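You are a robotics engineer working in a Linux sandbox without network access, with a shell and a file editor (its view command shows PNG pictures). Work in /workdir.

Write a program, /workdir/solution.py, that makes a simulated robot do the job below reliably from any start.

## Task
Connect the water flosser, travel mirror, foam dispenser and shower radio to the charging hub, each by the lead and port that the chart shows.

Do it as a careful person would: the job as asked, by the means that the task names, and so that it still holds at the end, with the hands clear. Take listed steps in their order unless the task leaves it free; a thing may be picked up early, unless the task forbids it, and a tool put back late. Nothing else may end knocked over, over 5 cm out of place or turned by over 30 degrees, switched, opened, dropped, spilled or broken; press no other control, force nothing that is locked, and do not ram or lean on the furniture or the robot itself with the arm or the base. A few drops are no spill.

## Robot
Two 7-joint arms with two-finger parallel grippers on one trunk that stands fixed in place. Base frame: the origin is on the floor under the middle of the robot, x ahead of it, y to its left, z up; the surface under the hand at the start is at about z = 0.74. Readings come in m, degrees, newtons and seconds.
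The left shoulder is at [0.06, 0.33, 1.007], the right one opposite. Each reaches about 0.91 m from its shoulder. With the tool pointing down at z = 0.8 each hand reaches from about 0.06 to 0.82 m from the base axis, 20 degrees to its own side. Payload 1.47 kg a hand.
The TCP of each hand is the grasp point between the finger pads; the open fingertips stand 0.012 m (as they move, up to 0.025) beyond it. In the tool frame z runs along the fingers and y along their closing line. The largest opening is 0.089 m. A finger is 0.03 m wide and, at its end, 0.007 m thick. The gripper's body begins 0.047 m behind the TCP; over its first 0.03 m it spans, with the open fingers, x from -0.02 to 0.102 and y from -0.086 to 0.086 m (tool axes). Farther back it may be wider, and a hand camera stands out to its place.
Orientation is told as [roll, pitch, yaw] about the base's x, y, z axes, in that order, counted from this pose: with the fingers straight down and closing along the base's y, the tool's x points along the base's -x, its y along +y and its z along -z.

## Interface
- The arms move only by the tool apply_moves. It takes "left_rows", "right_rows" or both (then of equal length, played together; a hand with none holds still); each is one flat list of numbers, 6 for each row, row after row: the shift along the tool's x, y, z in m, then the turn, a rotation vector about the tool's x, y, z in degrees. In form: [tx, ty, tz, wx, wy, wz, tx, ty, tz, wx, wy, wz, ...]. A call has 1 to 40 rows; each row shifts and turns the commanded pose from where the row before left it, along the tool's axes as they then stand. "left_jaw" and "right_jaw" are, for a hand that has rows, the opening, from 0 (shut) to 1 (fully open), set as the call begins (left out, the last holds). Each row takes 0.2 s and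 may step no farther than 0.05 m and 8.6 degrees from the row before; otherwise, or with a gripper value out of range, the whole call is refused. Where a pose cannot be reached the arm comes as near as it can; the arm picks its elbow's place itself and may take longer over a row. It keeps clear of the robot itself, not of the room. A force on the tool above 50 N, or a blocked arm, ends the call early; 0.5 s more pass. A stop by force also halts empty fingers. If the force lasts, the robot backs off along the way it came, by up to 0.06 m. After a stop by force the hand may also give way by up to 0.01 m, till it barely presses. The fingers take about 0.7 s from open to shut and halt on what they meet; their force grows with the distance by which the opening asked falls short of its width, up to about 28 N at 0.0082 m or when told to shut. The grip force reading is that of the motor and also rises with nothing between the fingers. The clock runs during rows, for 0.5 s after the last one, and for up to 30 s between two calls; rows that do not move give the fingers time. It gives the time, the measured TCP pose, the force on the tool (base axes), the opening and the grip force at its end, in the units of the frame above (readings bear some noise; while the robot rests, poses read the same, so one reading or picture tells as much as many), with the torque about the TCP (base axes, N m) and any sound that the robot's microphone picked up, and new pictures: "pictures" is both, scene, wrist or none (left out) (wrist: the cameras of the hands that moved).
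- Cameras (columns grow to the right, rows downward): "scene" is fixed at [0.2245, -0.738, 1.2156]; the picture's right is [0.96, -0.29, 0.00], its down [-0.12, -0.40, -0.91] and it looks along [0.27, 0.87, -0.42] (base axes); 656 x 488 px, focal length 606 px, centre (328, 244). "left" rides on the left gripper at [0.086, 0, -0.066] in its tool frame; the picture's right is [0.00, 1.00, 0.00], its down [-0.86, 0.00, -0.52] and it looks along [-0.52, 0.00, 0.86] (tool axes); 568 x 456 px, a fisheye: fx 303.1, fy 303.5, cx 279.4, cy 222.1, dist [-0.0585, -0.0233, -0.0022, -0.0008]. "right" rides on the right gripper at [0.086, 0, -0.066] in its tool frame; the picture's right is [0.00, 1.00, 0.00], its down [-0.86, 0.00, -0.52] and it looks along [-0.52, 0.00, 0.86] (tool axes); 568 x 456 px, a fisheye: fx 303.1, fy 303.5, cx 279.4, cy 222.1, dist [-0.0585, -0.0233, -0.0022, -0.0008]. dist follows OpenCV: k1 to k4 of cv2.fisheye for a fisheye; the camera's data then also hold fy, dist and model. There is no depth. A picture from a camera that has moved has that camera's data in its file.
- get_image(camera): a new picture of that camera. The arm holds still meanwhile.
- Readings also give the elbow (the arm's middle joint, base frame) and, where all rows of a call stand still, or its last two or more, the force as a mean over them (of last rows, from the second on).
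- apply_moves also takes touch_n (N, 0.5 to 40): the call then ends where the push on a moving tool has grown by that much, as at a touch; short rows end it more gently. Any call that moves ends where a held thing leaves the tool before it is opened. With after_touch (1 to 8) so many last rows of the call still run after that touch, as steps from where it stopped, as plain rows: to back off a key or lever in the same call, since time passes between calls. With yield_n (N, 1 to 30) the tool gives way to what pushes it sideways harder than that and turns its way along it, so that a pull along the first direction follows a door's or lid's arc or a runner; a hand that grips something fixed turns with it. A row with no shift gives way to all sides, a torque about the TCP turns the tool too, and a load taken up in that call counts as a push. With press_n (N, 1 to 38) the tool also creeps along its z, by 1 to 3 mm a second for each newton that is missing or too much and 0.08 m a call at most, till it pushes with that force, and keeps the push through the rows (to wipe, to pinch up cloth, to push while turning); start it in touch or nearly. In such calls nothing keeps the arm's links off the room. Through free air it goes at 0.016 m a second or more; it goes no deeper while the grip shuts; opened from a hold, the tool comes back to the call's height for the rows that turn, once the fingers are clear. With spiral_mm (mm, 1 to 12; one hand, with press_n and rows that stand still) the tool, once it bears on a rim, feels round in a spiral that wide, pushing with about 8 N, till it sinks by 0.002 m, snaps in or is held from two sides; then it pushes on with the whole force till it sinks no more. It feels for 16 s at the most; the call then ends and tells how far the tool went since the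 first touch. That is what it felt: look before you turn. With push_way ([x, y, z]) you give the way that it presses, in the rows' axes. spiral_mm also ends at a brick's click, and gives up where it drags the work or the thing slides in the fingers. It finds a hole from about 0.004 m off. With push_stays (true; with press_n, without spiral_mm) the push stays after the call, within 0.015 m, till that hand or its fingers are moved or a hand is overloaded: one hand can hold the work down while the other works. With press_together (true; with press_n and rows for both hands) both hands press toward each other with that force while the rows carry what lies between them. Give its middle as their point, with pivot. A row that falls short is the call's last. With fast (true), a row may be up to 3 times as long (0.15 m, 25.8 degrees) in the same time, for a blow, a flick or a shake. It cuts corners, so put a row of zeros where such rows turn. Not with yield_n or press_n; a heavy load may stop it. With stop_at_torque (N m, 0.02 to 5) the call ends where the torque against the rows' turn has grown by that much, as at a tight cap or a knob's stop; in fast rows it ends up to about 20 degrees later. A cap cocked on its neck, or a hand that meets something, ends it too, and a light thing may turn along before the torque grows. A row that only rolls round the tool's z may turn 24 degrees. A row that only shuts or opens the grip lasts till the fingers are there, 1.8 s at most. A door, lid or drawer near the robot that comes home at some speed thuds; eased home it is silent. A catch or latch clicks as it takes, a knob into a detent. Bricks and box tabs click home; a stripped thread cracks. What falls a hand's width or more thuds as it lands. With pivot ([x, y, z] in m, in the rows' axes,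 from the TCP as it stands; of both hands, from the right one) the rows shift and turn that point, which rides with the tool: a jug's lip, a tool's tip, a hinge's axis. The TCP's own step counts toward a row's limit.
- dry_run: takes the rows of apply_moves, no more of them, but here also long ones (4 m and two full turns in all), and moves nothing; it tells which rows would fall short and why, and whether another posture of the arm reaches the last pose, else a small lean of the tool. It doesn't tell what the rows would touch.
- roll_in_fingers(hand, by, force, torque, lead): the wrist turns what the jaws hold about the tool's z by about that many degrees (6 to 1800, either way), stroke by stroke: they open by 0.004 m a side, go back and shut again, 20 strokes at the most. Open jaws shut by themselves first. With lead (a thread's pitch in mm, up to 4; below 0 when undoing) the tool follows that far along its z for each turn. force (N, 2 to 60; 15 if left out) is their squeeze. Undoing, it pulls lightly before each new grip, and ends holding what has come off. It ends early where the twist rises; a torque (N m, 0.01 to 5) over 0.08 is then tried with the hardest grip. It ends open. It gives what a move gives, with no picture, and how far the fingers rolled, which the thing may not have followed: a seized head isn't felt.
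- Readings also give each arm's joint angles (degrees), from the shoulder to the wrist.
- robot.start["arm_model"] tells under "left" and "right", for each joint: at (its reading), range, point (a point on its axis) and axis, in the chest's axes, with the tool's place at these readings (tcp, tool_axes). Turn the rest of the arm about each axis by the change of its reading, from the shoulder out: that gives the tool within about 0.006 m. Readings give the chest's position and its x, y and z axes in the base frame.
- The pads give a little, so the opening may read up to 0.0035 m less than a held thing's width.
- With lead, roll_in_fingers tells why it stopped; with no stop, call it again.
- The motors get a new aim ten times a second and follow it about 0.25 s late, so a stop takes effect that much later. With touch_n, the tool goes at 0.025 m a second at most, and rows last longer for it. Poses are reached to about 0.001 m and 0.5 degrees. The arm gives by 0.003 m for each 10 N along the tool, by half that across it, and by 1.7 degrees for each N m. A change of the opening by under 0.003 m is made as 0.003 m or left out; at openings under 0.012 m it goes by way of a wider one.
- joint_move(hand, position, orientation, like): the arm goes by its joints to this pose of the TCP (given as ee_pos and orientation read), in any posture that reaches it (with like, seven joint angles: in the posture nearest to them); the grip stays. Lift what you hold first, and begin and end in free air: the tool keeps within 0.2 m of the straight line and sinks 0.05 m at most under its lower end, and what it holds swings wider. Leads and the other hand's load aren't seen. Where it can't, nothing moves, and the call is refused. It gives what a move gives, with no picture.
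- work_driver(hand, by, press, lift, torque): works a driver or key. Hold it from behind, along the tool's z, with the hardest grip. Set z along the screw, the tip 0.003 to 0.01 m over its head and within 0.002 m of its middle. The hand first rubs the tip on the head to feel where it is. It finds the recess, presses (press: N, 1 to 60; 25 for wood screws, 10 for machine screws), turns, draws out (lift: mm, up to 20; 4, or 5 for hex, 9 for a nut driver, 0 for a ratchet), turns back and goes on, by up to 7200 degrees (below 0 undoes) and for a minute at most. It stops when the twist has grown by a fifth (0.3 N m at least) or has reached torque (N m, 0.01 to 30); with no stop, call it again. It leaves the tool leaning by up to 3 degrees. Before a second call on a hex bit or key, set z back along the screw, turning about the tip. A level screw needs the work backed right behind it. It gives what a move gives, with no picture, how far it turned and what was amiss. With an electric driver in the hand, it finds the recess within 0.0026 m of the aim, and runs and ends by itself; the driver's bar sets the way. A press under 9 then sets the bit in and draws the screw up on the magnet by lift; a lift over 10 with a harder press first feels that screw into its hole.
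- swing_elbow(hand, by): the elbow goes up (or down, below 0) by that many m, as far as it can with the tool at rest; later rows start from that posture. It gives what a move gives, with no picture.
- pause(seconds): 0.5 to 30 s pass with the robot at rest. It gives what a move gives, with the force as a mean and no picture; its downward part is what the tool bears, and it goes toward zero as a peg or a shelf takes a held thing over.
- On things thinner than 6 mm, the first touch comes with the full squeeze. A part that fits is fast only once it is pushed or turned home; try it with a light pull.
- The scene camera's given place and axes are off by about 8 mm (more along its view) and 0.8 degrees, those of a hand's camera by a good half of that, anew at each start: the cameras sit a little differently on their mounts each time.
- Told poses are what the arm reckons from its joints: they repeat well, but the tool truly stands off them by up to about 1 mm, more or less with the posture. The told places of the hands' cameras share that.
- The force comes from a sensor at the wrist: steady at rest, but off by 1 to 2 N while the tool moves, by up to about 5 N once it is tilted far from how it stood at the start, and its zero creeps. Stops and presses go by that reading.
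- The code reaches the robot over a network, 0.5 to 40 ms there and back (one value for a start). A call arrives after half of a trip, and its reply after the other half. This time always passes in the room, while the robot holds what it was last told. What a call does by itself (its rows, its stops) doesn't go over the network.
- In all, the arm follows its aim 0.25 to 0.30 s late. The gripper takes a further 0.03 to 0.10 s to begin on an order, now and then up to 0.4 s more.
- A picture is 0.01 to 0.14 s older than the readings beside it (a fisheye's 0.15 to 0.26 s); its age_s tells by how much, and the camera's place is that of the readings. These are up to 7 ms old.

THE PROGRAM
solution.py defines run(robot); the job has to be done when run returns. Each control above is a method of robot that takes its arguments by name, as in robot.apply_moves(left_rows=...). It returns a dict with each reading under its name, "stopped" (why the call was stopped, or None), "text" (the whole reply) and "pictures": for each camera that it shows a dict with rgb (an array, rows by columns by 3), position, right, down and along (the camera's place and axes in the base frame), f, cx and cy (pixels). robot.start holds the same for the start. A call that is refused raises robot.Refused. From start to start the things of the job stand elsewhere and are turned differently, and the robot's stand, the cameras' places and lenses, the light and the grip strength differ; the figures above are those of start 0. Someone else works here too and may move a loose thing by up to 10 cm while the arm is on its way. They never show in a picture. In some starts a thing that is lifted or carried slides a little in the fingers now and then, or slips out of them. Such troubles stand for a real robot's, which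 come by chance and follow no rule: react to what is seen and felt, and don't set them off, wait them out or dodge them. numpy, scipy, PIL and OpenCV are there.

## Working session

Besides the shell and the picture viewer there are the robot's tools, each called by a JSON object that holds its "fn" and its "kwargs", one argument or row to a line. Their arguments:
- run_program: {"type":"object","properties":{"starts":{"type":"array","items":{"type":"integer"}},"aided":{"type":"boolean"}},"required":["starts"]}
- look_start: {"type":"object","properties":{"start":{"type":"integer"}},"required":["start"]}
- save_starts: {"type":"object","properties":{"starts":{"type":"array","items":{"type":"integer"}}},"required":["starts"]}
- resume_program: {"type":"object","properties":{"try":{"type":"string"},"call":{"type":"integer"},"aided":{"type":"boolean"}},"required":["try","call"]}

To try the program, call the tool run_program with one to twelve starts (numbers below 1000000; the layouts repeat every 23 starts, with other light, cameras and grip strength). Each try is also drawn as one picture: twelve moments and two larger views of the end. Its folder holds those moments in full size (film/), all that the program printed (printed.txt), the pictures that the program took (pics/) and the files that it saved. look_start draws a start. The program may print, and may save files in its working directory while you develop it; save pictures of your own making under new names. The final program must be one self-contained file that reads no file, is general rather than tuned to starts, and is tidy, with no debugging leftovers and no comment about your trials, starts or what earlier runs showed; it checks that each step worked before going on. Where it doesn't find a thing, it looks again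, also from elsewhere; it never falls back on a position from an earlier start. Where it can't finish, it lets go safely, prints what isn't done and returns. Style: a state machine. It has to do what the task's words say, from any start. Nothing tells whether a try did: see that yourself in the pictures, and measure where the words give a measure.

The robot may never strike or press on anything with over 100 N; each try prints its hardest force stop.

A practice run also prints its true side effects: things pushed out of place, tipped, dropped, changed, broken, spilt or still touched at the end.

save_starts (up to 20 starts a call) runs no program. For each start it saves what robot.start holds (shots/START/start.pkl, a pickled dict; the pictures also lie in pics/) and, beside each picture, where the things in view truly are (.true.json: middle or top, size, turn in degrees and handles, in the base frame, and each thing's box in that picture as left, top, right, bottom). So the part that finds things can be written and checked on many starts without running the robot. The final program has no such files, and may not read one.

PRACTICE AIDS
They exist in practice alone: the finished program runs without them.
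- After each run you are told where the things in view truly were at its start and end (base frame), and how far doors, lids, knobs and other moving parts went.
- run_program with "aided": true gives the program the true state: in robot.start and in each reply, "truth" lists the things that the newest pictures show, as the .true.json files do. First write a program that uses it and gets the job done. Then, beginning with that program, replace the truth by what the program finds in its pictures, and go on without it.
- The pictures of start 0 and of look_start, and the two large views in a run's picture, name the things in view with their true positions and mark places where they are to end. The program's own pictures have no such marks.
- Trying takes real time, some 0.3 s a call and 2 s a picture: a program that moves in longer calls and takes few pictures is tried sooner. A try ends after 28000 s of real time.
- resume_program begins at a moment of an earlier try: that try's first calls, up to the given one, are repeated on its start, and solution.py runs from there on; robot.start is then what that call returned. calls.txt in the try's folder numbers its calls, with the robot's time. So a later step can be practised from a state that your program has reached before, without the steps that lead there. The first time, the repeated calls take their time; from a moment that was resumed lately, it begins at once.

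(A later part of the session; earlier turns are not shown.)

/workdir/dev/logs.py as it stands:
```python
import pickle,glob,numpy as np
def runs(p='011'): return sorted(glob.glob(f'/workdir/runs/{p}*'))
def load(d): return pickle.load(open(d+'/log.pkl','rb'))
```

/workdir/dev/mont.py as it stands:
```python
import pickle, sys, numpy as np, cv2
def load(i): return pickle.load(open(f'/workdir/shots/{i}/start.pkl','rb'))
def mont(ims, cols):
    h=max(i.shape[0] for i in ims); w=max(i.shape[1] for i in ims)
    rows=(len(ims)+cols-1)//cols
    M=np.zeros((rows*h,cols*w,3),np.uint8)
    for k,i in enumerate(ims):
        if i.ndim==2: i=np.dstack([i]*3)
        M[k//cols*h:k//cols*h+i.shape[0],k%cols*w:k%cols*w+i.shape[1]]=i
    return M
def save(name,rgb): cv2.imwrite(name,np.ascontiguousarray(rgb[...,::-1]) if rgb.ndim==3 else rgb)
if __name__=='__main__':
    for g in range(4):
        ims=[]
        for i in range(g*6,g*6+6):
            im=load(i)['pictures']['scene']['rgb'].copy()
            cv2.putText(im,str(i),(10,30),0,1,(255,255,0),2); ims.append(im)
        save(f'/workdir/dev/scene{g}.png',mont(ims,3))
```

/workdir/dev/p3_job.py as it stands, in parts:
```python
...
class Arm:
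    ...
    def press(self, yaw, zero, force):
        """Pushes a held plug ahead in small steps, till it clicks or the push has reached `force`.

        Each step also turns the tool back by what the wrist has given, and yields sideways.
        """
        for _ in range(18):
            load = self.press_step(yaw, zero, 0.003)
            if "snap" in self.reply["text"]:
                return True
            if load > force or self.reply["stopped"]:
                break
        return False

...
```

```bash
cd /workdir/dev; sed -n 320,620p p3_job.py; cat harness.py; cat st.sh; cat tb.py
```

```text
        self.surveys += 1
        known = set(self.faces)
        for arm in self.arms:
            self.take(arm)
            for y in places:
                x = min(self.lane() - distance, 0.55)
                self.travel(arm, np.array([x, arm.side * y, TABLE + 0.205]), attitude(pitch=-35.0), FULL_OPENING)
                for name, face in faces_in(Scene(arm.look())).items():
                    if name not in known and face.score > (self.faces[name].score if name in self.faces else FACE_SCORE):
                        self.faces[name] = face
        return State.PLAN

    def read_chart(self):
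        hub = self.faces[HUB]
        arm = self.take(self.arm_for(hub.middle))
        for back, aside, z, pitch in ((0.12, 0.0, 1.0, -58.0), (0.14, 0.05, 1.08, -45.0), (0.14, -0.05, 1.08, -45.0)):
            self.travel(arm, at_height(hub.middle - back * X + aside * Y, z), attitude(pitch=pitch), FULL_OPENING)
            lines = read_chart(arm.look(), hub)
            if lines:
                break
        else:
            raise Setback("the chart could not be read")
        for port, colour, device in lines:
            print(f"Chart: port {port}, {colour} lead, {device}")
            self.connections += [Connection(colour, "flat", HUB, PORT_OFFSETS[port], f"{colour} lead to port {port}"),
                                 Connection(colour, "round", device, 0.0, f"{colour} lead to the {device}")]
        return State.PLAN

    def seat(self):
        """Pushes a thing back against the rail with two fingers, which also feel where its face is."""
        name = next(each for each in (HUB, *DEVICE_COLOURS) if each in self.faces and each not in self.seated)
        arm = self.take(self.arm_for(self.faces[name].middle))
        face = self.faces[name] = self.measure(arm, name)[0]
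        start = face.middle - (FINGERS_AHEAD + 0.022) * X + 0.017 * Z
        arm.move((start + 0.04 * Z, leaning(0.0)), opening=0.062 if name == HUB else 0.049)
        arm.move((start, leaning(0.0)), step=0.005, touch_n=5)
        if not arm.feel(0.15 * X, 12, 0.002):
            raise Setback(f"the {name} met no rail")
        face.middle[0] = arm.tcp[0] + FINGERS_AHEAD
        arm.shift(-0.02 * X)
        seen = self.measure(arm, name)[0]
        face.middle[1], face.yaw = seen.middle[1], seen.yaw if name == HUB else self.faces[HUB].yaw
        if abs(seen.middle[0] - face.middle[0]) > 0.009:
            raise Setback(f"the {name} is not where the fingers felt it")
        self.seated.add(name)
        return State.PLAN

    def look_over_table(self, back, aside):
        scenes = []
        for arm in self.arms:
            arm.park()
        for arm in self.arms:
            tcp = np.array([self.faces[HUB].middle[0] - back, arm.side * aside, TABLE + 0.20])
            arm.move((tcp, attitude()), opening=FULL_OPENING)
            scenes.append(Scene(arm.look()))
        return scenes

    def review(self, connection):
        """Sees whether a plug that went into its socket is still there, and as deep as it was."""
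        expected = self.plugged(connection)
        scene = min(self.scenes, key=lambda each: abs(each.view.place[1] - expected.middle[1]))
        fitter = PlugFitter(scene, connection.colour, expected.middle)
        plug = fitter.fit(lambda change: expected.shifted(*0.001 * change), 2)
        if plug.score < 0.45 or np.linalg.norm(plug.middle - expected.middle) > 0.009:
            connection.entered = connection.home = False
        elif connection.home:
            connection.seen_home = connection.seen_home or plug
            connection.home = (plug.middle - connection.seen_home.middle) @ ahead(plug.yaw) > -0.003
        if not connection.home:
            connection.seen_home = None

    def find(self, scenes, waiting):
        """The loose plugs of these connections that the scenes show, as (connection, plug)."""
        found = []
        for scene in scenes:
            for connection in self.connections:
                if connection.entered and connection.owner in self.faces:
                    scene.leads[connection.colour][silhouette(scene.view, self.plugged(connection))] *= 0.3
        for connection in waiting:
            kinds = [each.kind for each in self.connections if each.colour == connection.colour and not each.entered]
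            seen = [(np.linalg.norm(plug.middle - scene.view.place) - 0.5 * plug.score, plug) for scene in scenes
                    for plug in loose_plugs(scene, connection.colour, kinds, self.faces[HUB].middle[0] - 0.01)
                    if plug.kind == connection.kind]
            if seen:
                found.append((connection, min(seen, key=lambda each: each[0])[1]))
        return found

    def rank(self, connection, plug):
        """Sorts plugs: those that lie clear first, then the short leads, each from the hub outward."""
        ends = [each for each in self.connections if each.colour == connection.colour and each.owner in self.faces]
        span = np.linalg.norm(self.plugged(ends[0]).middle - self.plugged(ends[-1]).middle)
        crowded = Obstacles(self.scenes, plug).in_the_way([plug.shifted(-GOOD_HOLDS[0]).middle], plug.yaw, GRASP_OPENING)
        early = connection is not ends[0] and not ends[0].entered
        return connection.tries // 3, early, crowded[0] > 12, not any(each.entered for each in ends), span

    def take_stock(self):
        """Checks the plugs that are in, and picks the next one."""
        self.scenes = self.look_over_table(0.12, 0.22)
        possible = [each for each in self.connections if each.owner in self.faces]
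        for connection in possible:
            if connection.entered:
                self.review(connection)
        waiting = [each for each in possible if not each.home and each.tries < MOST_TRIES]
        if not waiting:
            return State.FINISH
        for connection in waiting:
            if connection.entered:
                self.connection = connection
                connection.tries += 1
                return State.PUSH_HOME
        found = self.find(self.scenes, waiting)
        for back, aside in ((0.22, 0.20), (0.12, 0.40), (0.22, 0.38)):
            if not found:
                self.scenes += self.look_over_table(back, aside)
                found = self.find(self.scenes[-2:], waiting)
        if not found:
            for connection in waiting:
                connection.tries += 3
            raise Setback("no plug that is still needed is in sight")
        self.connection, self.plug = min(found, key=lambda each: self.rank(*each))
        self.connection.tries += 1
        self.choose_arm()
        return State.GRASP if self.relay else State.AIM

    def yaws_for(self, plug):
        """Headings for the hand: the plug's own, then straighter ones; none swings the gripper into a thing."""
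        room = self.faces[HUB].middle[0] + 0.015 - plug.shifted(-GOOD_HOLDS[0]).middle[0]
        own = wrapped(plug.yaw) if abs(wrapped(plug.yaw)) < 120 else wrapped(plug.yaw + 180)
        yaws = [*np.arange(own, 0.0, -8.0 * np.sign(own) or 1.0), 0.0]
        return [yaw for yaw in yaws if 0.086 * abs(ahead(yaw)[1]) + 0.012 < room or yaw == 0]

    def choose_arm(self):
        """Picks the arm that can take the plug most squarely and, if any can, also bring it to its socket."""
        face, plug = self.faces[self.connection.owner], self.plug
        grasp = at_height(plug.shifted(-GOOD_HOLDS[0]).middle, TABLE + GRASP_HEIGHT)
        socket = face.socket(self.connection.offset) + 0.024 * Z
        for self.relay in (False, True):
            options = []
            for arm, yaw in product(self.arms, self.yaws_for(plug)):
                poses = [(grasp + 0.06 * Z, leaning(yaw)), (grasp, leaning(yaw)), (grasp + 0.05 * Z, leaning(yaw))]
                if not self.relay:
                    poses = [self.viewpoint(face, self.connection.offset), *poses, (socket - 0.005 * X, leaning(face.yaw))]
                if all(arm is not option[1] for option in options) and arm.reaches(*poses):
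                    awkward = max(abs(wrapped(yaw - plug.yaw)) - 8, 0) / 40 - arm.side * (grasp[1] + socket[1])
                    options.append((awkward, arm, yaw))
            if options:
                _, self.arm, self.grasp_yaw = min(options, key=lambda option: option[0])
                next(arm for arm in self.arms if arm is not self.arm).park()
                return
        raise Setback(f"the plug of the {self.connection.label} is out of reach")

    def aim(self):
        self.measure_seated(self.arm, self.connection.owner, self.connection.offset)
        return State.GRASP

    def grasp(self):
        """Takes the plug by its body; where a cable is in the way, by any part that it can be dragged by."""
        arm, connection = self.arm, self.connection
        above = at_height(self.plug.shifted(-GOOD_HOLDS[0]).middle, TRAVEL_HEIGHT)
        self.travel(arm, above, leaning(self.grasp_yaw), GRASP_OPENING)
        scene = Scene(arm.look())
        plug = PlugFitter(scene, connection.colour, self.plug.middle).on_table(self.plug.middle, [connection.kind])
        if plug.score < 0.5 or np.linalg.norm(plug.middle - self.plug.middle) > 0.015:
            raise Setback(f"the plug of the {connection.label} is not where it was")
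        self.plug = plug
        self.scenes.append(scene)
        skew = wrapped(self.grasp_yaw - plug.yaw)
        yaw = plug.yaw if abs(skew) < 4 else self.grasp_yaw
        opening = GRASP_OPENING + 0.025 * abs(ahead(yaw - plug.yaw)[1])
        holds = GOOD_HOLDS + DRAGGING_HOLDS
        places = [plug.middle - hold * ahead(yaw if hold in GOOD_HOLDS else plug.yaw) for hold in holds]
        choice = int(np.argmin(np.maximum(Obstacles(self.scenes, plug).in_the_way(places, yaw, opening), 12)))
        place = at_height(places[choice], TABLE + GRASP_HEIGHT)

        arm.move((place + 0.035 * Z, leaning(yaw)), opening=opening)
        arm.settle(place + 0.035 * Z, leaning(yaw))
        if not arm.feel(-0.029 * Z, 3, 0.004) and not arm.feel(-0.013 * Z, 3, 0.001):
            raise Setback("the fingers did not feel the table")
        arm.shift(0.0008 * Z)
        arm.rest(0.0, rows=3)
        self.grasp_z = arm.tcp[2]
        if arm.opening < 0.002:
            self.let_go()
            raise Setback(f"the fingers missed the {connection.label}")
        self.holding = True
        square = holds[choice] in GOOD_HOLDS and self.grasp_z < place[2] + 0.003 and abs(skew) < 90 and self.holds_well()
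        return State.CARRY if square and not self.relay else State.LAY_DOWN

    def holds_well(self):
        """Whether the fingers hold the plug's body alone, and at the right place."""
        arm, kind = self.arm, self.connection.kind
        if abs(arm.opening - BODY_WIDTH[kind]) > 0.0018:
            return False
        height = TABLE + BODY_HEIGHT[kind] / 2 + arm.tcp[2] - self.grasp_z
        expected = Plug(kind, at_height(arm.tcp, height), arm.yaw).shifted(np.mean(GOOD_HOLDS) - 0.001)
        seen = PlugFitter(Scene(arm.look()), self.connection.colour, expected.middle).along(expected)
        return seen.score > 0.4 and np.linalg.norm(seen.middle - expected.middle) < 0.0055

    def carry(self):
        arm, connection = self.arm, self.connection
        plugged = self.plugged(connection)
        level = self.grasp_z + SOCKET_HEIGHT - BODY_HEIGHT[connection.kind] / 2
        front = at_height(plugged.shifted(-GOOD_HOLDS[-1] - TIP_LENGTH[connection.kind] - 0.004).middle, level)
        tool = leaning(plugged.yaw)
        before = at_height(front - 0.015 * ahead(plugged.yaw), self.grasp_z + 0.05)
        arm.move((at_height(arm.tcp, before[2]), arm.tool), (before, tool), (front, tool), step=0.005, touch_n=6)
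        arm.settle(front, tool)
        if not self.holds_well():
            raise Setback(f"the plug of the {connection.label} has shifted in the fingers")
        return State.INSERT

    def insert(self):
        """Pushes the plug in till it clicks; if it does not, feels round for the socket and pushes again."""
        arm, connection = self.arm, self.connection
        yaw = self.faces[connection.owner].yaw
        zero = arm.reading("wrist_force")
        clicked = arm.press(yaw, zero, 36.0)
        arm.ease_off(yaw, zero)
        if not clicked:
            arm.play([[0.0] * 6] * 5, press_n=12, spiral_mm=6, push_way=(arm.tool.T @ ahead(yaw)).tolist())
            clicked = "snap" in arm.reply["text"] or arm.press(yaw, zero, 38.0)
            arm.ease_off(yaw, zero)
        connection.entered, connection.home = True, clicked
        self.let_go()
        return State.PLAN

    def lay_down(self):
        """Puts what the fingers hold down at the nearest free place, turned toward the sockets."""
        arm = self.arm
        try:
            if arm.opening > 0.002:
                yaw = float(np.clip(arm.yaw, -15.0, 15.0))
                spot = self.free_spot(yaw)
                height = max(arm.tcp[2], self.grasp_z + 0.006)
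                arm.move((at_height(arm.tcp, height), arm.tool), (at_height(spot, height), leaning(yaw)),
                         step=0.005, touch_n=6)
        except Setback as setback:
            print(f"Setback: {setback}")
        if arm.opening > 0.002:
            arm.feel(min(self.grasp_z - arm.tcp[2], 0.0) * Z, 3, 0.003)
        self.let_go()
        return State.PLAN

    def free_spot(self, yaw):
        """A place for the TCP, in reach, at which the held plug can lie and be taken again."""
        arm, socket = self.arm, self.plugged(self.connection).middle
        wish = at_height(arm.tcp, TABLE)
        if self.relay:
            wish[1] += np.clip(socket[1] - wish[1], -0.12, 0.12)
        steps = np.arange(-0.09, 0.091, 0.01)
        spots = wish + box(steps, steps, [0.0])
        spots = spots[(spots[:, 0] < socket[0] - 0.045) & (spots[:, 0] > socket[0] - 0.20)]
        reach = np.linalg.norm(self.plug.middle[:2] - arm.tcp[:2]) if arm.tcp[2] < self.grasp_z + 0.005 else GOOD_HOLDS[0]
        crowding = Obstacles(self.scenes, self.plug).in_the_way(spots + (reach - GOOD_HOLDS[0]) * ahead(yaw), yaw, 0.045)
        for index in np.argsort(np.linalg.norm(spots - wish, axis=1) + 0.002 * np.minimum(crowding, 100))[:20]:
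            if arm.reaches((at_height(spots[index], self.grasp_z), leaning(yaw))):
                return spots[index]
        return arm.tcp

    def push_home(self):
        """Pushes a plug that stands in its socket from behind, with the fingers shut on its sleeve."""
        connection = self.connection
        plugged = self.plugged(connection)
        arm = self.take(self.arm_for(plugged.middle))
        behind = plugged.shifted(-BODY_LENGTH / 2 - FINGERS_AHEAD - 0.009).middle + 0.018 * Z
        self.travel(arm, at_height(behind, TRAVEL_HEIGHT), leaning(plugged.yaw), 0.022)
        arm.move((behind, leaning(plugged.yaw)), step=0.005, touch_n=4)
        arm.rest(0.007)
        zero = arm.reading("wrist_force")
        clicked = arm.press(plugged.yaw, zero, 38.0)
        arm.ease_off(plugged.yaw, zero)
        short = (plugged.middle - arm.tcp) @ ahead(plugged.yaw) - BODY_LENGTH / 2 - FINGERS_AHEAD
        connection.home = clicked or abs(short) < 0.002
        self.let_go()
        return State.PLAN

    def finish(self):
        undone = [connection.label for connection in self.connections if not connection.home]
        if not self.connections:
            print("Not done: nothing is connected, as the hub or the chart was not made out.")
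        elif undone:
            print("Not done: " + "; ".join(undone) + ".")
        else:
            print("Done: all four leads are plugged in at both ends.")
        for arm in self.arms:
            arm.park()
        return State.END


def run(robot):
    Job(robot).run()


# ---- development harness
import pickle, inspect, time, os, traceback
class Proxy:
    def __init__(s, robot):
        s._r = robot; s.start = robot.start; s.Refused = robot.Refused; s.log = []; s.last = robot.start; s.out = open('out.txt', 'w'); s.job = None; s.T = {}
    def __getattr__(s, name):
        f = getattr(s._r, name)
        def g(**kw):
            st = [x.function for x in inspect.stack(0)[1:9]]; st = st[:st.index('run')] if 'run' in st else st
            tag = '.'.join(reversed([x for x in st if x not in ('play', 'look', '<lambda>')]))
            c = s.job.connection; tag += f' {c.colour} {c.kind}' if c else ''
            r = f(**kw)
            if name == 'get_image':
                import cv2
                r2 = {k: v for k, v in r.items() if k != 'text'}
                s.log.append((tag, kw['camera'], r2, {k: v for k, v in s.last.items() if k not in ('pictures', 'truth', 'text')}))
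                s.T.update({x['name']: x for x in r.get('truth', [])})
                t = s.T.get(f'{c.colour} {c.kind} plug') if c else None
                print('   PIC', len(s.log) - 1, tag, kw['camera'], t and (t['centre'], t['yaw'] + 90, t['tilt']), file=s.out, flush=True)
            elif name == 'dry_run':
                if 'every row' not in r['text']: print('   dry', tag, list(kw)[0][:5], r['text'][:60].replace('\n', ' '), file=s.out, flush=True)
            else:
                s.last = r; h = kw.get('hand') or ('left' if 'left_rows' in kw else 'right')
                extra = [x[:110] for x in r['text'].split('\n') if x.startswith(('heard', 'the ')) or 'out of reach' in x]
                print(r['time'], tag, h[0], r[h + '_ee_pos'], r[h + '_orientation'], 'F', r[h + '_wrist_force'], 'w', r[h + '_gripper_width'], (r['stopped'] or '')[:90], extra or '', file=s.out, flush=True)
            return r
        return g
def run(robot):
    p = Proxy(robot); job = Job(p); p.job = job; t0 = time.time()
    for st in State:
        n = st.name.lower()
        if hasattr(job, n):
            def wrap(f, n=n):
                def run():
                    if n != 'plan': print('==', n, job.connection and (job.connection.label, job.connection.tries), file=p.out, flush=True)
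                    try: return f()
                    except Exception as e: print('!!', repr(e), file=p.out, flush=True); raise
                return run
            setattr(job, n, wrap(getattr(job, n)))
    global print
    import builtins
    def print(*a, **k):
        if 'file' in k or not str(a[0]).startswith('Chart') and (job.setbacks < 5 or not str(a[0]).startswith('Setback')): builtins.print(*a, **k)
    try: job.run()
    except Exception: builtins.print(traceback.format_exc()[-900:])
    finally:
        builtins.print('faces', {n: (f.middle.round(4).tolist(), round(float(f.yaw), 1)) for n, f in job.faces.items()}, 'real', time.time() - t0, file=p.out, flush=True)
        builtins.print('tries', [c.tries for c in job.connections], 'setbacks', job.setbacks, 'real', round(time.time() - t0))
        pickle.dump(p.log, open('log.pkl', 'wb'))
        if all(a.mount is not None for a in job.arms): pickle.dump({a.name: (a.mount, 0) for a in job.arms}, open('mounts.pkl', 'wb'))
#!/bin/bash
# st.sh run : compact state list
grep -n '^==\|^!!' /workdir/runs/$1*/out.txt | grep -v 'take_stock\|== aim\|== carry' | sed "s/ lead to//g; s/ None//g; s/the //g; s/== //; s/[(')]//g; s/Setback//; s/foam \|travel \|shower \|water //" | cut -c1-70 | tr '\n' ';'; echo
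import pickle,os,sys,glob,time
import logs
from mont import mont,save
exec(open('/workdir/dev/p1_base.py').read())
if os.path.exists('/workdir/dev/p2_see.py'): exec(open('/workdir/dev/p2_see.py').read())
def mkview(e,mount=np.zeros(6)):
    t,c,r,l=e; return View(r['pictures'][c],np.array(l[c+'_ee_pos']),attitude(*l[c+'_orientation']),l[c+'_gripper_width'],mount)
def mounts(run,L,redo=False):
    f=run+'/mounts.pkl'
    if redo or not os.path.exists(f):
        pickle.dump({h:calibrate([mkview(e) for e in L if e[0]=='cal' and e[1]==h][:2]) for h in SIDE},open(f,'wb'))
    return {h:v[0] for h,v in pickle.load(open(f,'rb')).items()}
def each(prefixes,p='011'):
    for run in logs.runs(p):
        L=logs.load(run); M=mounts(run,L); T={}
        for e in L:
            if e[2] is None: continue
            T.update({x['name']:x for x in e[2].get('truth',[])})
            if e[0].startswith(prefixes): yield run[-2:],e[0],mkview(e,M[e[1]]),dict(T),e
def u8(a): return np.clip(a,0,255).astype(np.uint8)
```

```bash
cd /workdir/dev; ls ../runs | tail -20; nproc
```

```text
011_start46
011_start47
011_start48
011_start49
011_start50
011_start51
011_start52
011_start53
011_start54
011_start55
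011_start56
011_start57
012_start24
012_start26
013_start23
013_start25
013_start27
013_start32
013_start34
013_start42
2
```

```bash
cd /workdir/dev; cat seq.py; python seq.py a 3 1.5 013_start32:0 013_start23:0 013_start25:0 013_start27:0 013_start34:0 013_start42:0
```

```text
from tb import *
# seq.py out cols step run[:i,j..] ... : top-down mosaics of the overviews; up = +x, left = +y
out,cols,step=sys.argv[1],int(sys.argv[2]),float(sys.argv[3])/1000; ims=[]
for a in sys.argv[4:]:
    r,_,sel=a.partition(':')
    V=[(t,v) for k,t,v,T,e in each(('take_stock',),r) if abs(abs(v.tcp[1])-0.22)<0.008]; V=list(zip(V[::2],V[1::2]))
    idx=[int(i) for i in sel.split(',')] if sel else range(len(V))
    for i in idx:
        (t,l),(_,rr)=V[i]; fx=V[0][0][1].tcp[0]+0.12
        P=grid(np.array([fx+0.05,0.5,0.748]),-step*Y,-step*X,int(0.98/step),int(0.33/step))
        A=[v.sample(v.rgb/Scene(v).white*190,P) for v in (l,rr)]
        im=u8(np.where((P[...,1]>0)[...,None],A[0],A[1])).copy()
        cv2.putText(im,f"{r[-2:]} #{i} after {t.partition(' ')[2]}",(5,im.shape[0]-6),0,0.45,(0,0,0),1); ims.append(im)
save(f'/workdir/dev/{out}.png',mont(ims,cols))
```

View /workdir/dev/a.png

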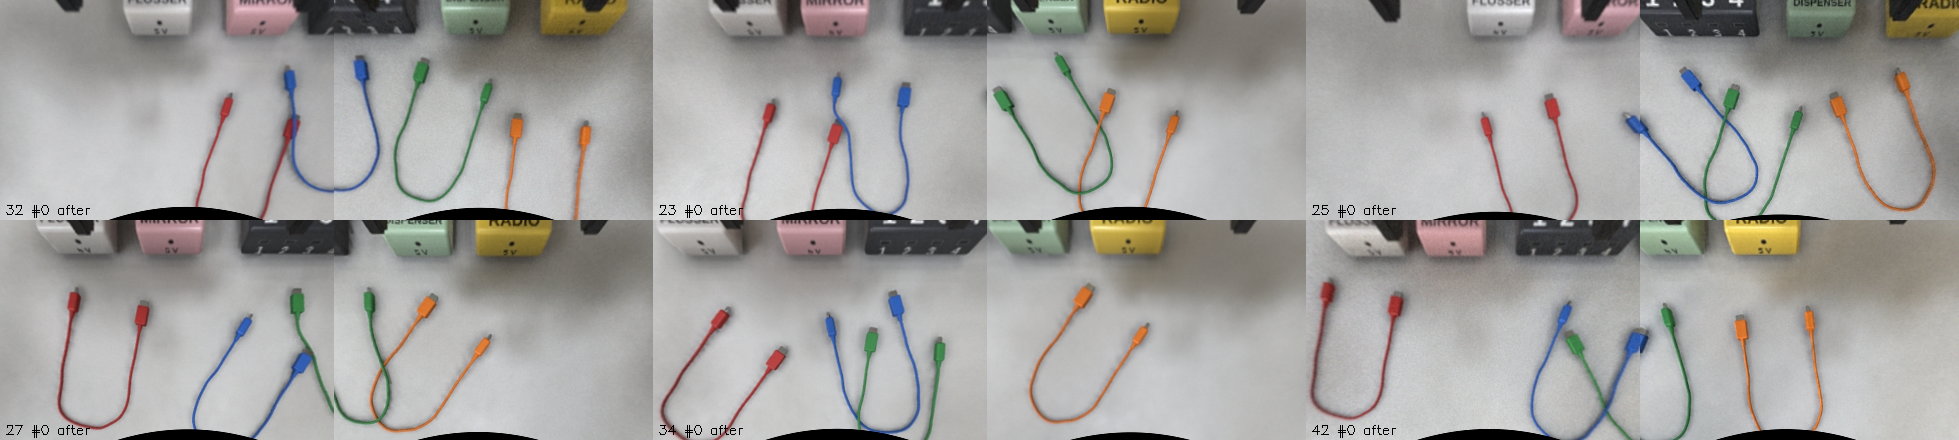

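```bash
cd /workdir/dev; python seq.py a 3 1.5 013_start25:1,2,3,4,6,8 013_start34:2,4,6,7,8,9
```

```text
(no output)
```

View /workdir/dev/a.png

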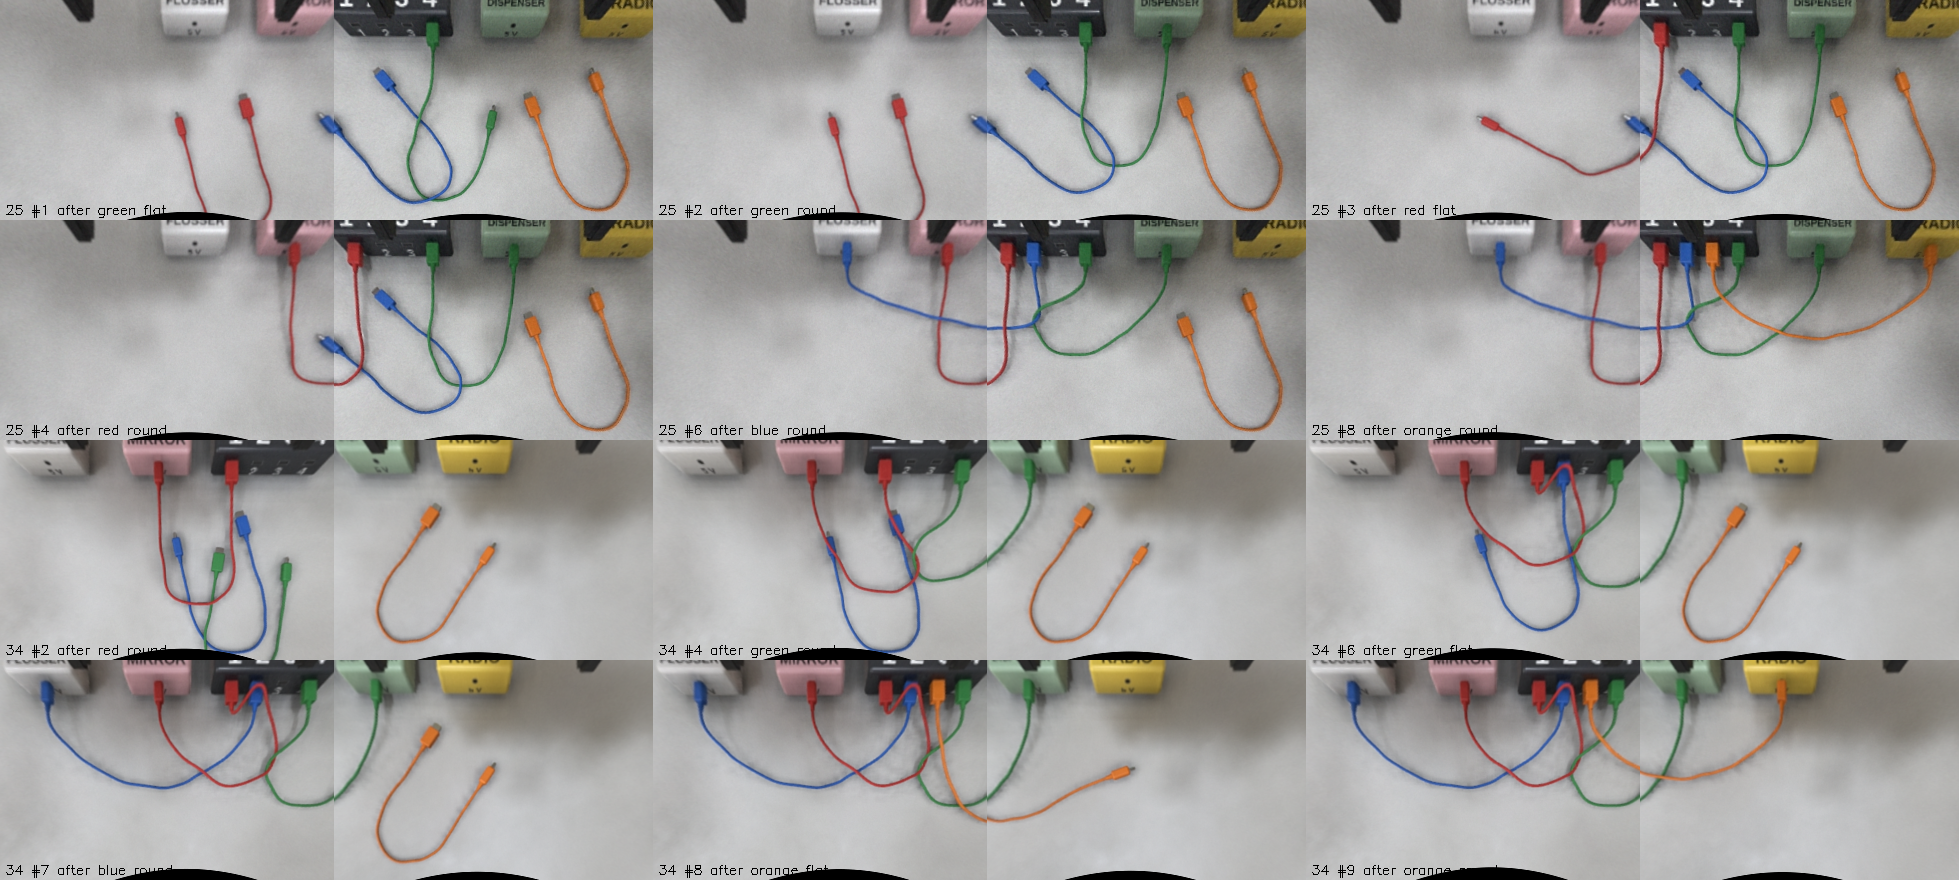

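```bash
cd /workdir/dev; ./st.sh 013_start27; f=../runs/013_start27/out.txt; n=$(grep -n "== insert ('orange lead to port" $f | head -1 | cut -d: -f1); sed -n "$((n-3)),$((n+48))p" $f | sed 's/insert\.//; s/press_step//; s/orange flat//' | cut -c1-150
```

```text
1:prepare;18:survey;34:read_chart;39:seat;52:seat;66:seat;80:seat;94:seat;125:grasp red port 1, 1;143:insert red port 1, 1;177:grasp red mirror, 1;195:insert red mirror, 1;221:grasp green port 4, 1;238:insert green port 4, 1;266:grasp green dispenser, 1;283:insert green dispenser, 1;309:grasp blue port 2, 1;327:insert blue port 2, 1;361:grasp blue flosser, 1;379:insert blue flosser, 1;411:grasp orange port 3, 1;421:lay_down orange port 3, 1;444:grasp orange port 3, 2;462:insert orange port 3, 2;503:push_home orange port 3, 3;534:push_home orange port 3, 4;565:push_home orange port 3, 5;605:grasp orange radio, 1;622:insert orange radio, 1;667:!! no plug that is still needed is in sight;701:!! no plug that is still needed is in sight;711:finish orange radio, 1;
604.6 carry.settle  r [0.6787, 0.0447, 0.7913] [-0.3, -15.0, 0.3] F [-0.7, -1.3, 1.0] w 0.0173  
606.0 carry.holds_well.rest  r [0.6787, 0.0447, 0.7913] [-0.3, -15.0, 0.3] F [-0.4, -1.2, 0.9] w 0.0168  
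   PIC 64 carry.holds_well  right ([0.689, 0.045, 0.768], 0.0, 90)
== insert ('orange lead to port 3', 2)
607.4 press.  r [0.6813, 0.0442, 0.7916] [0.2, -15.2, 0.2] F [-0.8, -1.4, 0.8] w 0.0168  
608.8 press.  r [0.6845, 0.0445, 0.7909] [0.1, -15.2, -0.4] F [-1.1, -1.7, 1.0] w 0.0168  
610.1 press.  r [0.6868, 0.0441, 0.7917] [0.2, -14.6, 0.0] F [-2.5, -2.7, 1.0] w 0.0168  
611.5 press.  r [0.6882, 0.0446, 0.7916] [-0.1, -14.8, 0.1] F [-5.0, -2.4, 1.7] w 0.0168  
612.8 press.  r [0.6893, 0.045, 0.7915] [-0.1, -14.6, 0.1] F [-7.9, -3.3, 2.2] w 0.0168  
614.2 press.  r [0.6902, 0.0454, 0.7914] [-0.3, -15.0, 0.2] F [-13.2, -5.1, 3.7] w 0.0168  
615.5 press.  r [0.6915, 0.0452, 0.7914] [0.2, -14.9, -0.2] F [-14.9, -4.7, 3.3] w 0.0168  
616.9 press.  r [0.6925, 0.0454, 0.7916] [-0.1, -14.6, 0.2] F [-19.6, -6.0, 4.6] w 0.0168  
618.3 press.  r [0.6929, 0.0455, 0.7917] [-0.4, -14.4, 0.1] F [-26.3, -7.9, 5.8] w 0.0168  
619.6 press.  r [0.6929, 0.0453, 0.7916] [0.0, -14.6, 0.3] F [-29.7, -8.7, 5.3] w 0.0173  
621.0 press.  r [0.6947, 0.0452, 0.7919] [-0.1, -14.6, 0.0] F [-32.6, -8.8, 5.4] w 0.0168  
622.3 press.  r [0.6957, 0.0452, 0.7917] [0.2, -15.1, 0.2] F [-35.3, -8.5, 5.9] w 0.0173  
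623.7 press.  r [0.6963, 0.0454, 0.7919] [0.0, -14.6, 0.1] F [-41.2, -10.5, 6.2] w 0.0173  
625.0 ease_off.  r [0.6958, 0.0451, 0.7915] [0.4, -15.8, 0.1] F [-20.9, -1.6, -0.7] w 0.0173  
626.4 ease_off.  r [0.6954, 0.0416, 0.7914] [0.3, -16.0, -0.5] F [-7.0, 1.4, -3.2] w 0.0173  
627.8 ease_off.  r [0.6957, 0.0409, 0.7918] [0.0, -15.2, -0.4] F [-2.0, 1.3, -3.8] w 0.0173  
644.7 insert  r [0.6945, 0.0414, 0.8] [-2.5, -14.8, 0.3] F [-7.0, -1.0, -6.4] w 0.0173  ['the right tool went since the first touch: [-0.001, 0.0007, 
646.1 press.  r [0.6948, 0.0408, 0.7987] [-0.4, -14.3, 0.0] F [-12.7, -4.2, -5.7] w 0.0173  
647.5 press.  r [0.6949, 0.041, 0.7969] [-0.5, -14.5, 0.2] F [-18.6, -5.9, -5.0] w 0.0173  
648.8 press.  r [0.6953, 0.0412, 0.7948] [0.1, -14.9, 0.0] F [-22.1, -6.2, -5.5] w 0.0173  
650.2 press.  r [0.6957, 0.0412, 0.793] [0.0, -14.5, 0.2] F [-26.5, -6.6, -6.0] w 0.0173  
651.5 press.  r [0.6961, 0.0413, 0.7925] [0.0, -15.0, 0.3] F [-31.3, -8.1, -4.6] w 0.0173  
652.9 press.  r [0.6964, 0.0417, 0.7927] [-0.4, -14.6, 0.1] F [-38.3, -11.1, -1.3] w 0.0173  
654.2 press.  r [0.6965, 0.0416, 0.7927] [0.0, -14.8, -0.1] F [-43.9, -12.6, 0.0] w 0.0173  
655.6 ease_off.  r [0.6961, 0.0413, 0.7923] [0.4, -15.6, -0.1] F [-27.7, -4.5, -4.9] w 0.0173  
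657.0 ease_off.  r [0.6953, 0.0405, 0.7942] [0.7, -16.3, -0.1] F [-12.1, 1.8, -5.4] w 0.0173  
658.3 ease_off.  r [0.6949, 0.0393, 0.796] [0.5, -15.7, -0.4] F [-5.9, 1.6, -5.0] w 0.0173  
659.7 ease_off.  r [0.6954, 0.0372, 0.7959] [-0.4, -15.0, -0.3] F [-4.0, -0.3, -3.8] w 0.0168  
661.0 ease_off.  r [0.6951, 0.0367, 0.7963] [0.1, -15.5, 0.0] F [-3.0, -0.4, -5.3] w 0.0168  
663.3 let_go.rest  r [0.6943, 0.0367, 0.7952] [0.0, -15.0, 0.1] F [-0.2, -0.9, 0.3] w 0.0259  
664.6 let_go.shift.move  r [0.6964, 0.0363, 0.8297] [0.0, -15.9, -0.3] F [-0.2, -0.9, 0.3] w 0.0259  
== take_stock ('orange lead to port 3', 2)
666.6 take_stock.look_over_table.park  r [0.5306, 0.0346, 0.9589] [0.0, -16.1, -0.4] F [0.0, -1.7, 0.1] w 0.0259  
669.4 take_stock.look_over_table.park.take_posture  r [0.4603, -0.4203, 1.0003] [0.2, -15.0, 0.1] F [-0.2, -1.1, 0.2] w 0.0259  
671.3 take_stock.look_over_table.move  l [0.6005, 0.2201, 0.9398] [0.1, 0.0, 0.3] F [-0.2, 1.0, 0.6] w 0.0888  
672.7 take_stock.look_over_table.rest  l [0.6003, 0.22, 0.9398] [0.0, -0.2, 0.2] F [-0.2, 0.5, 0.5] w 0.0888  
   PIC 65 take_stock.look_over_table  left ([0.701, 0.038, 0.769], 0.0, 87)
674.9 take_stock.look_over_table.move  r [0.601, -0.2201, 0.9391] [-0.3, -0.1, -0.2] F [-0.2, -1.2, 0.2] w 0.0883  
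676.2 take_stock.look_over_table.rest  r [0.6001, -0.22, 0.9387] [-0.3, -0.2, -0.2] F [-0.1, -1.5, 0.1] w 0.0883  
   PIC 66 take_stock.look_over_table  right ([0.701, 0.038, 0.769], 0.0, 87)
== push_home ('orange lead to port 3', 3)
678.5 push_home.take.park.take_posture  l [0.46, 0.4202, 1.0004] [0.1, -15.1, 0.0] F [-0.5, 0.6, 0.5] w 0.0888  
680.7 push_home.take.park.take_posture  r [0.46, -0.42, 1.0] [-0.1, -15.1, -0.1] F [-0.4, -1.4, 0.1] w 0.0883  
684.6 push_home.travel.move  l [0.6617, 0.0439, 0.8296] [0.1, -15.0, -0.1] F [-0.6, 0.6, 0.7] w 0.0216  
687.0 push_home.move  l [0.6622, 0.0443, 0.7863] [-0.4, -14.8, 0.1] F [-0.5, 0.4, 0.7] w 0.0216  
688.5 push_home.rest  l [0.6618, 0.0439, 0.786] [-0.5, -14.7, 0.0] F [-1.8, -1.5, 0.3] w 0.0077  
689.9 push_home.press.  l [0.665, 0.0444, 0.7856] [0.2, -14.9, 0.2] F [-1.5, -1.2, 0.1] w 0.0077  
691.3 push_home.press.  l [0.6661, 0.0437, 0.7851] [-0.1, -15.1, -0.4] F [-5.3, -0.7, 0.2] w 0.0077  
```

```bash
cd /workdir/dev; f=../runs/013_start25/out.txt; n=$(grep -n "== insert" $f | sed -n 3p | cut -d: -f1); sed -n "$((n-12)),$((n+16))p" $f | sed 's/insert\.//; s/press_step//; s/red flat//' | cut -c1-150; echo; for r in 23 25 27 32 34 42; do grep -h 'snap' ../runs/013_start$r/out.txt | awk '{for(i=1;i<=NF;i++) if($i=="F") printf "%s%s ", $(i+1),$(i+2)}'; echo; done
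```

```text
300.8 grasp.feel  l [0.5505, 0.1269, 0.7747] [-0.2, -14.8, 15.6] F [-0.1, -0.6, 0.3] w 0.0288  
303.2 grasp.feel  l [0.5501, 0.1266, 0.7684] [-0.2, -14.8, 15.5] F [0.0, -0.6, 0.5] w 0.0288 stopped in row 10 (left hand): the force on the tool chan
303.9 grasp.shift.move  l [0.5501, 0.1268, 0.7692] [-0.2, -14.8, 15.5] F [-0.3, -0.5, 0.3] w 0.0288  
305.3 grasp.rest  l [0.5501, 0.1268, 0.7692] [-0.2, -14.8, 15.5] F [-0.2, -0.6, 0.3] w 0.0168  
306.6 grasp.holds_well.rest  l [0.5501, 0.1268, 0.7692] [-0.2, -14.8, 15.5] F [-0.1, -0.6, 0.2] w 0.0168  
   PIC 37 grasp.holds_well  left ([0.559, 0.129, 0.745], 15.0, 90)
== carry ('red lead to port 1', 1)
315.3 carry.move  l [0.6004, -0.008, 0.8191] [0.0, -15.0, 3.5] F [-0.3, -0.6, 0.1] w 0.0168  
318.8 carry.move  l [0.6302, -0.0444, 0.7928] [-0.1, -15.1, 0.3] F [0.0, -0.1, 0.3] w 0.0168  
320.2 carry.settle  l [0.6286, -0.045, 0.7913] [-0.1, -15.1, -0.1] F [0.1, -0.4, 0.4] w 0.0168  
321.5 carry.holds_well.rest  l [0.6286, -0.0449, 0.7913] [-0.1, -15.1, -0.1] F [0.0, -0.4, 0.3] w 0.0168  
   PIC 38 carry.holds_well  left ([0.638, -0.045, 0.767], 0.0, 90)
== insert ('red lead to port 1', 1)
323.0 press.  l [0.6316, -0.0447, 0.7914] [-0.1, -15.1, -0.1] F [-0.1, -0.6, 0.3] w 0.0168  
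324.3 press.  l [0.6346, -0.0452, 0.7918] [0.2, -14.6, 0.3] F [0.1, -0.4, 0.3] w 0.0168  
325.7 press.  l [0.6375, -0.0456, 0.7921] [0.4, -15.3, -0.3] F [-1.7, -1.0, 1.3] w 0.0168  
327.0 press.  l [0.6389, -0.0453, 0.7923] [-0.3, -14.7, 0.2] F [-4.6, 0.1, 2.0] w 0.0168  
328.4 press.  l [0.6393, -0.0455, 0.7922] [0.1, -14.9, 0.1] F [-9.4, 1.6, 2.9] w 0.0168  
329.7 press.  l [0.6409, -0.0458, 0.7926] [0.1, -14.8, 0.1] F [-12.2, 3.0, 4.1] w 0.0168  
331.1 press.  l [0.6451, -0.0454, 0.7924] [0.0, -14.6, -0.5] F [-9.3, 0.8, 1.6] w 0.0168  ['heard: snap']
332.4 ease_off.  l [0.6447, -0.0454, 0.7919] [-0.3, -15.7, -0.1] F [-0.8, -3.7, -1.5] w 0.0168  
333.6 let_go.rest  l [0.6462, -0.0437, 0.7934] [-0.3, -15.7, 0.4] F [-0.2, -0.4, 0.4] w 0.026  
334.8 let_go.shift.move  l [0.6456, -0.0436, 0.8232] [-0.3, -15.7, 0.5] F [0.1, -0.3, 0.2] w 0.026  
== take_stock ('red lead to port 1', 1)
336.7 take_stock.look_over_table.park  l [0.5302, -0.0439, 0.9599] [-0.3, -15.8, 0.4] F [-0.3, -0.6, 0.5] w 0.026  
339.5 take_stock.look_over_table.park.take_posture  l [0.4599, 0.4205, 1.0004] [-0.1, -15.1, 0.1] F [-0.1, -0.3, 0.4] w 0.026  
342.0 take_stock.look_over_table.move  l [0.5506, 0.2204, 0.9394] [0.0, 0.1, 0.0] F [-0.3, -0.3, 0.5] w 0.0884  
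344.2 take_stock.look_over_table.rest  l [0.5512, 0.2196, 0.9391] [0.0, 0.2, 0.0] F [-0.2, -0.5, 0.5] w 0.0884  
   PIC 39 take_stock.look_over_table  left ([0.655, -0.045, 0.767], -1.0, 92)

[-13.6,-1.7, [-15.0,-1.0, [-10.1,-0.8, [-9.0,0.0, [-11.7,0.3, [-11.5,0.9, [-9.7,1.2, [-13.7,-0.1, 
[-9.8,-0.8, [-15.2,-0.4, [-9.3,0.8, [-12.2,1.7, [-10.1,-0.8, [-15.7,-0.1, [-10.9,-0.8, [-14.8,-0.1, 
[-11.9,1.5, [-11.5,1.6, [-12.4,2.6, [-11.6,-2.0, [-20.4,3.2, [-16.8,0.8, [-16.6,1.0, [-15.8,-1.9, 
[-11.0,-1.4, [-18.4,-2.8, [-13.7,-2.7, [-8.7,0.9, [-12.7,-2.5, [-16.6,-0.4, [-14.2,2.7, [-8.6,1.1, 
[-13.3,1.0, [-16.0,1.2, [-9.0,1.3, [-9.6,-1.2, [-31.5,3.6, [-8.2,-0.8, [-14.8,-1.6, [-13.4,-0.5, 
[-10.0,0.7, [-15.5,-1.4, [-10.3,1.7, [-16.4,1.2, [-10.1,0.5, [-9.8,-2.3, [-10.3,-2.1, 
```

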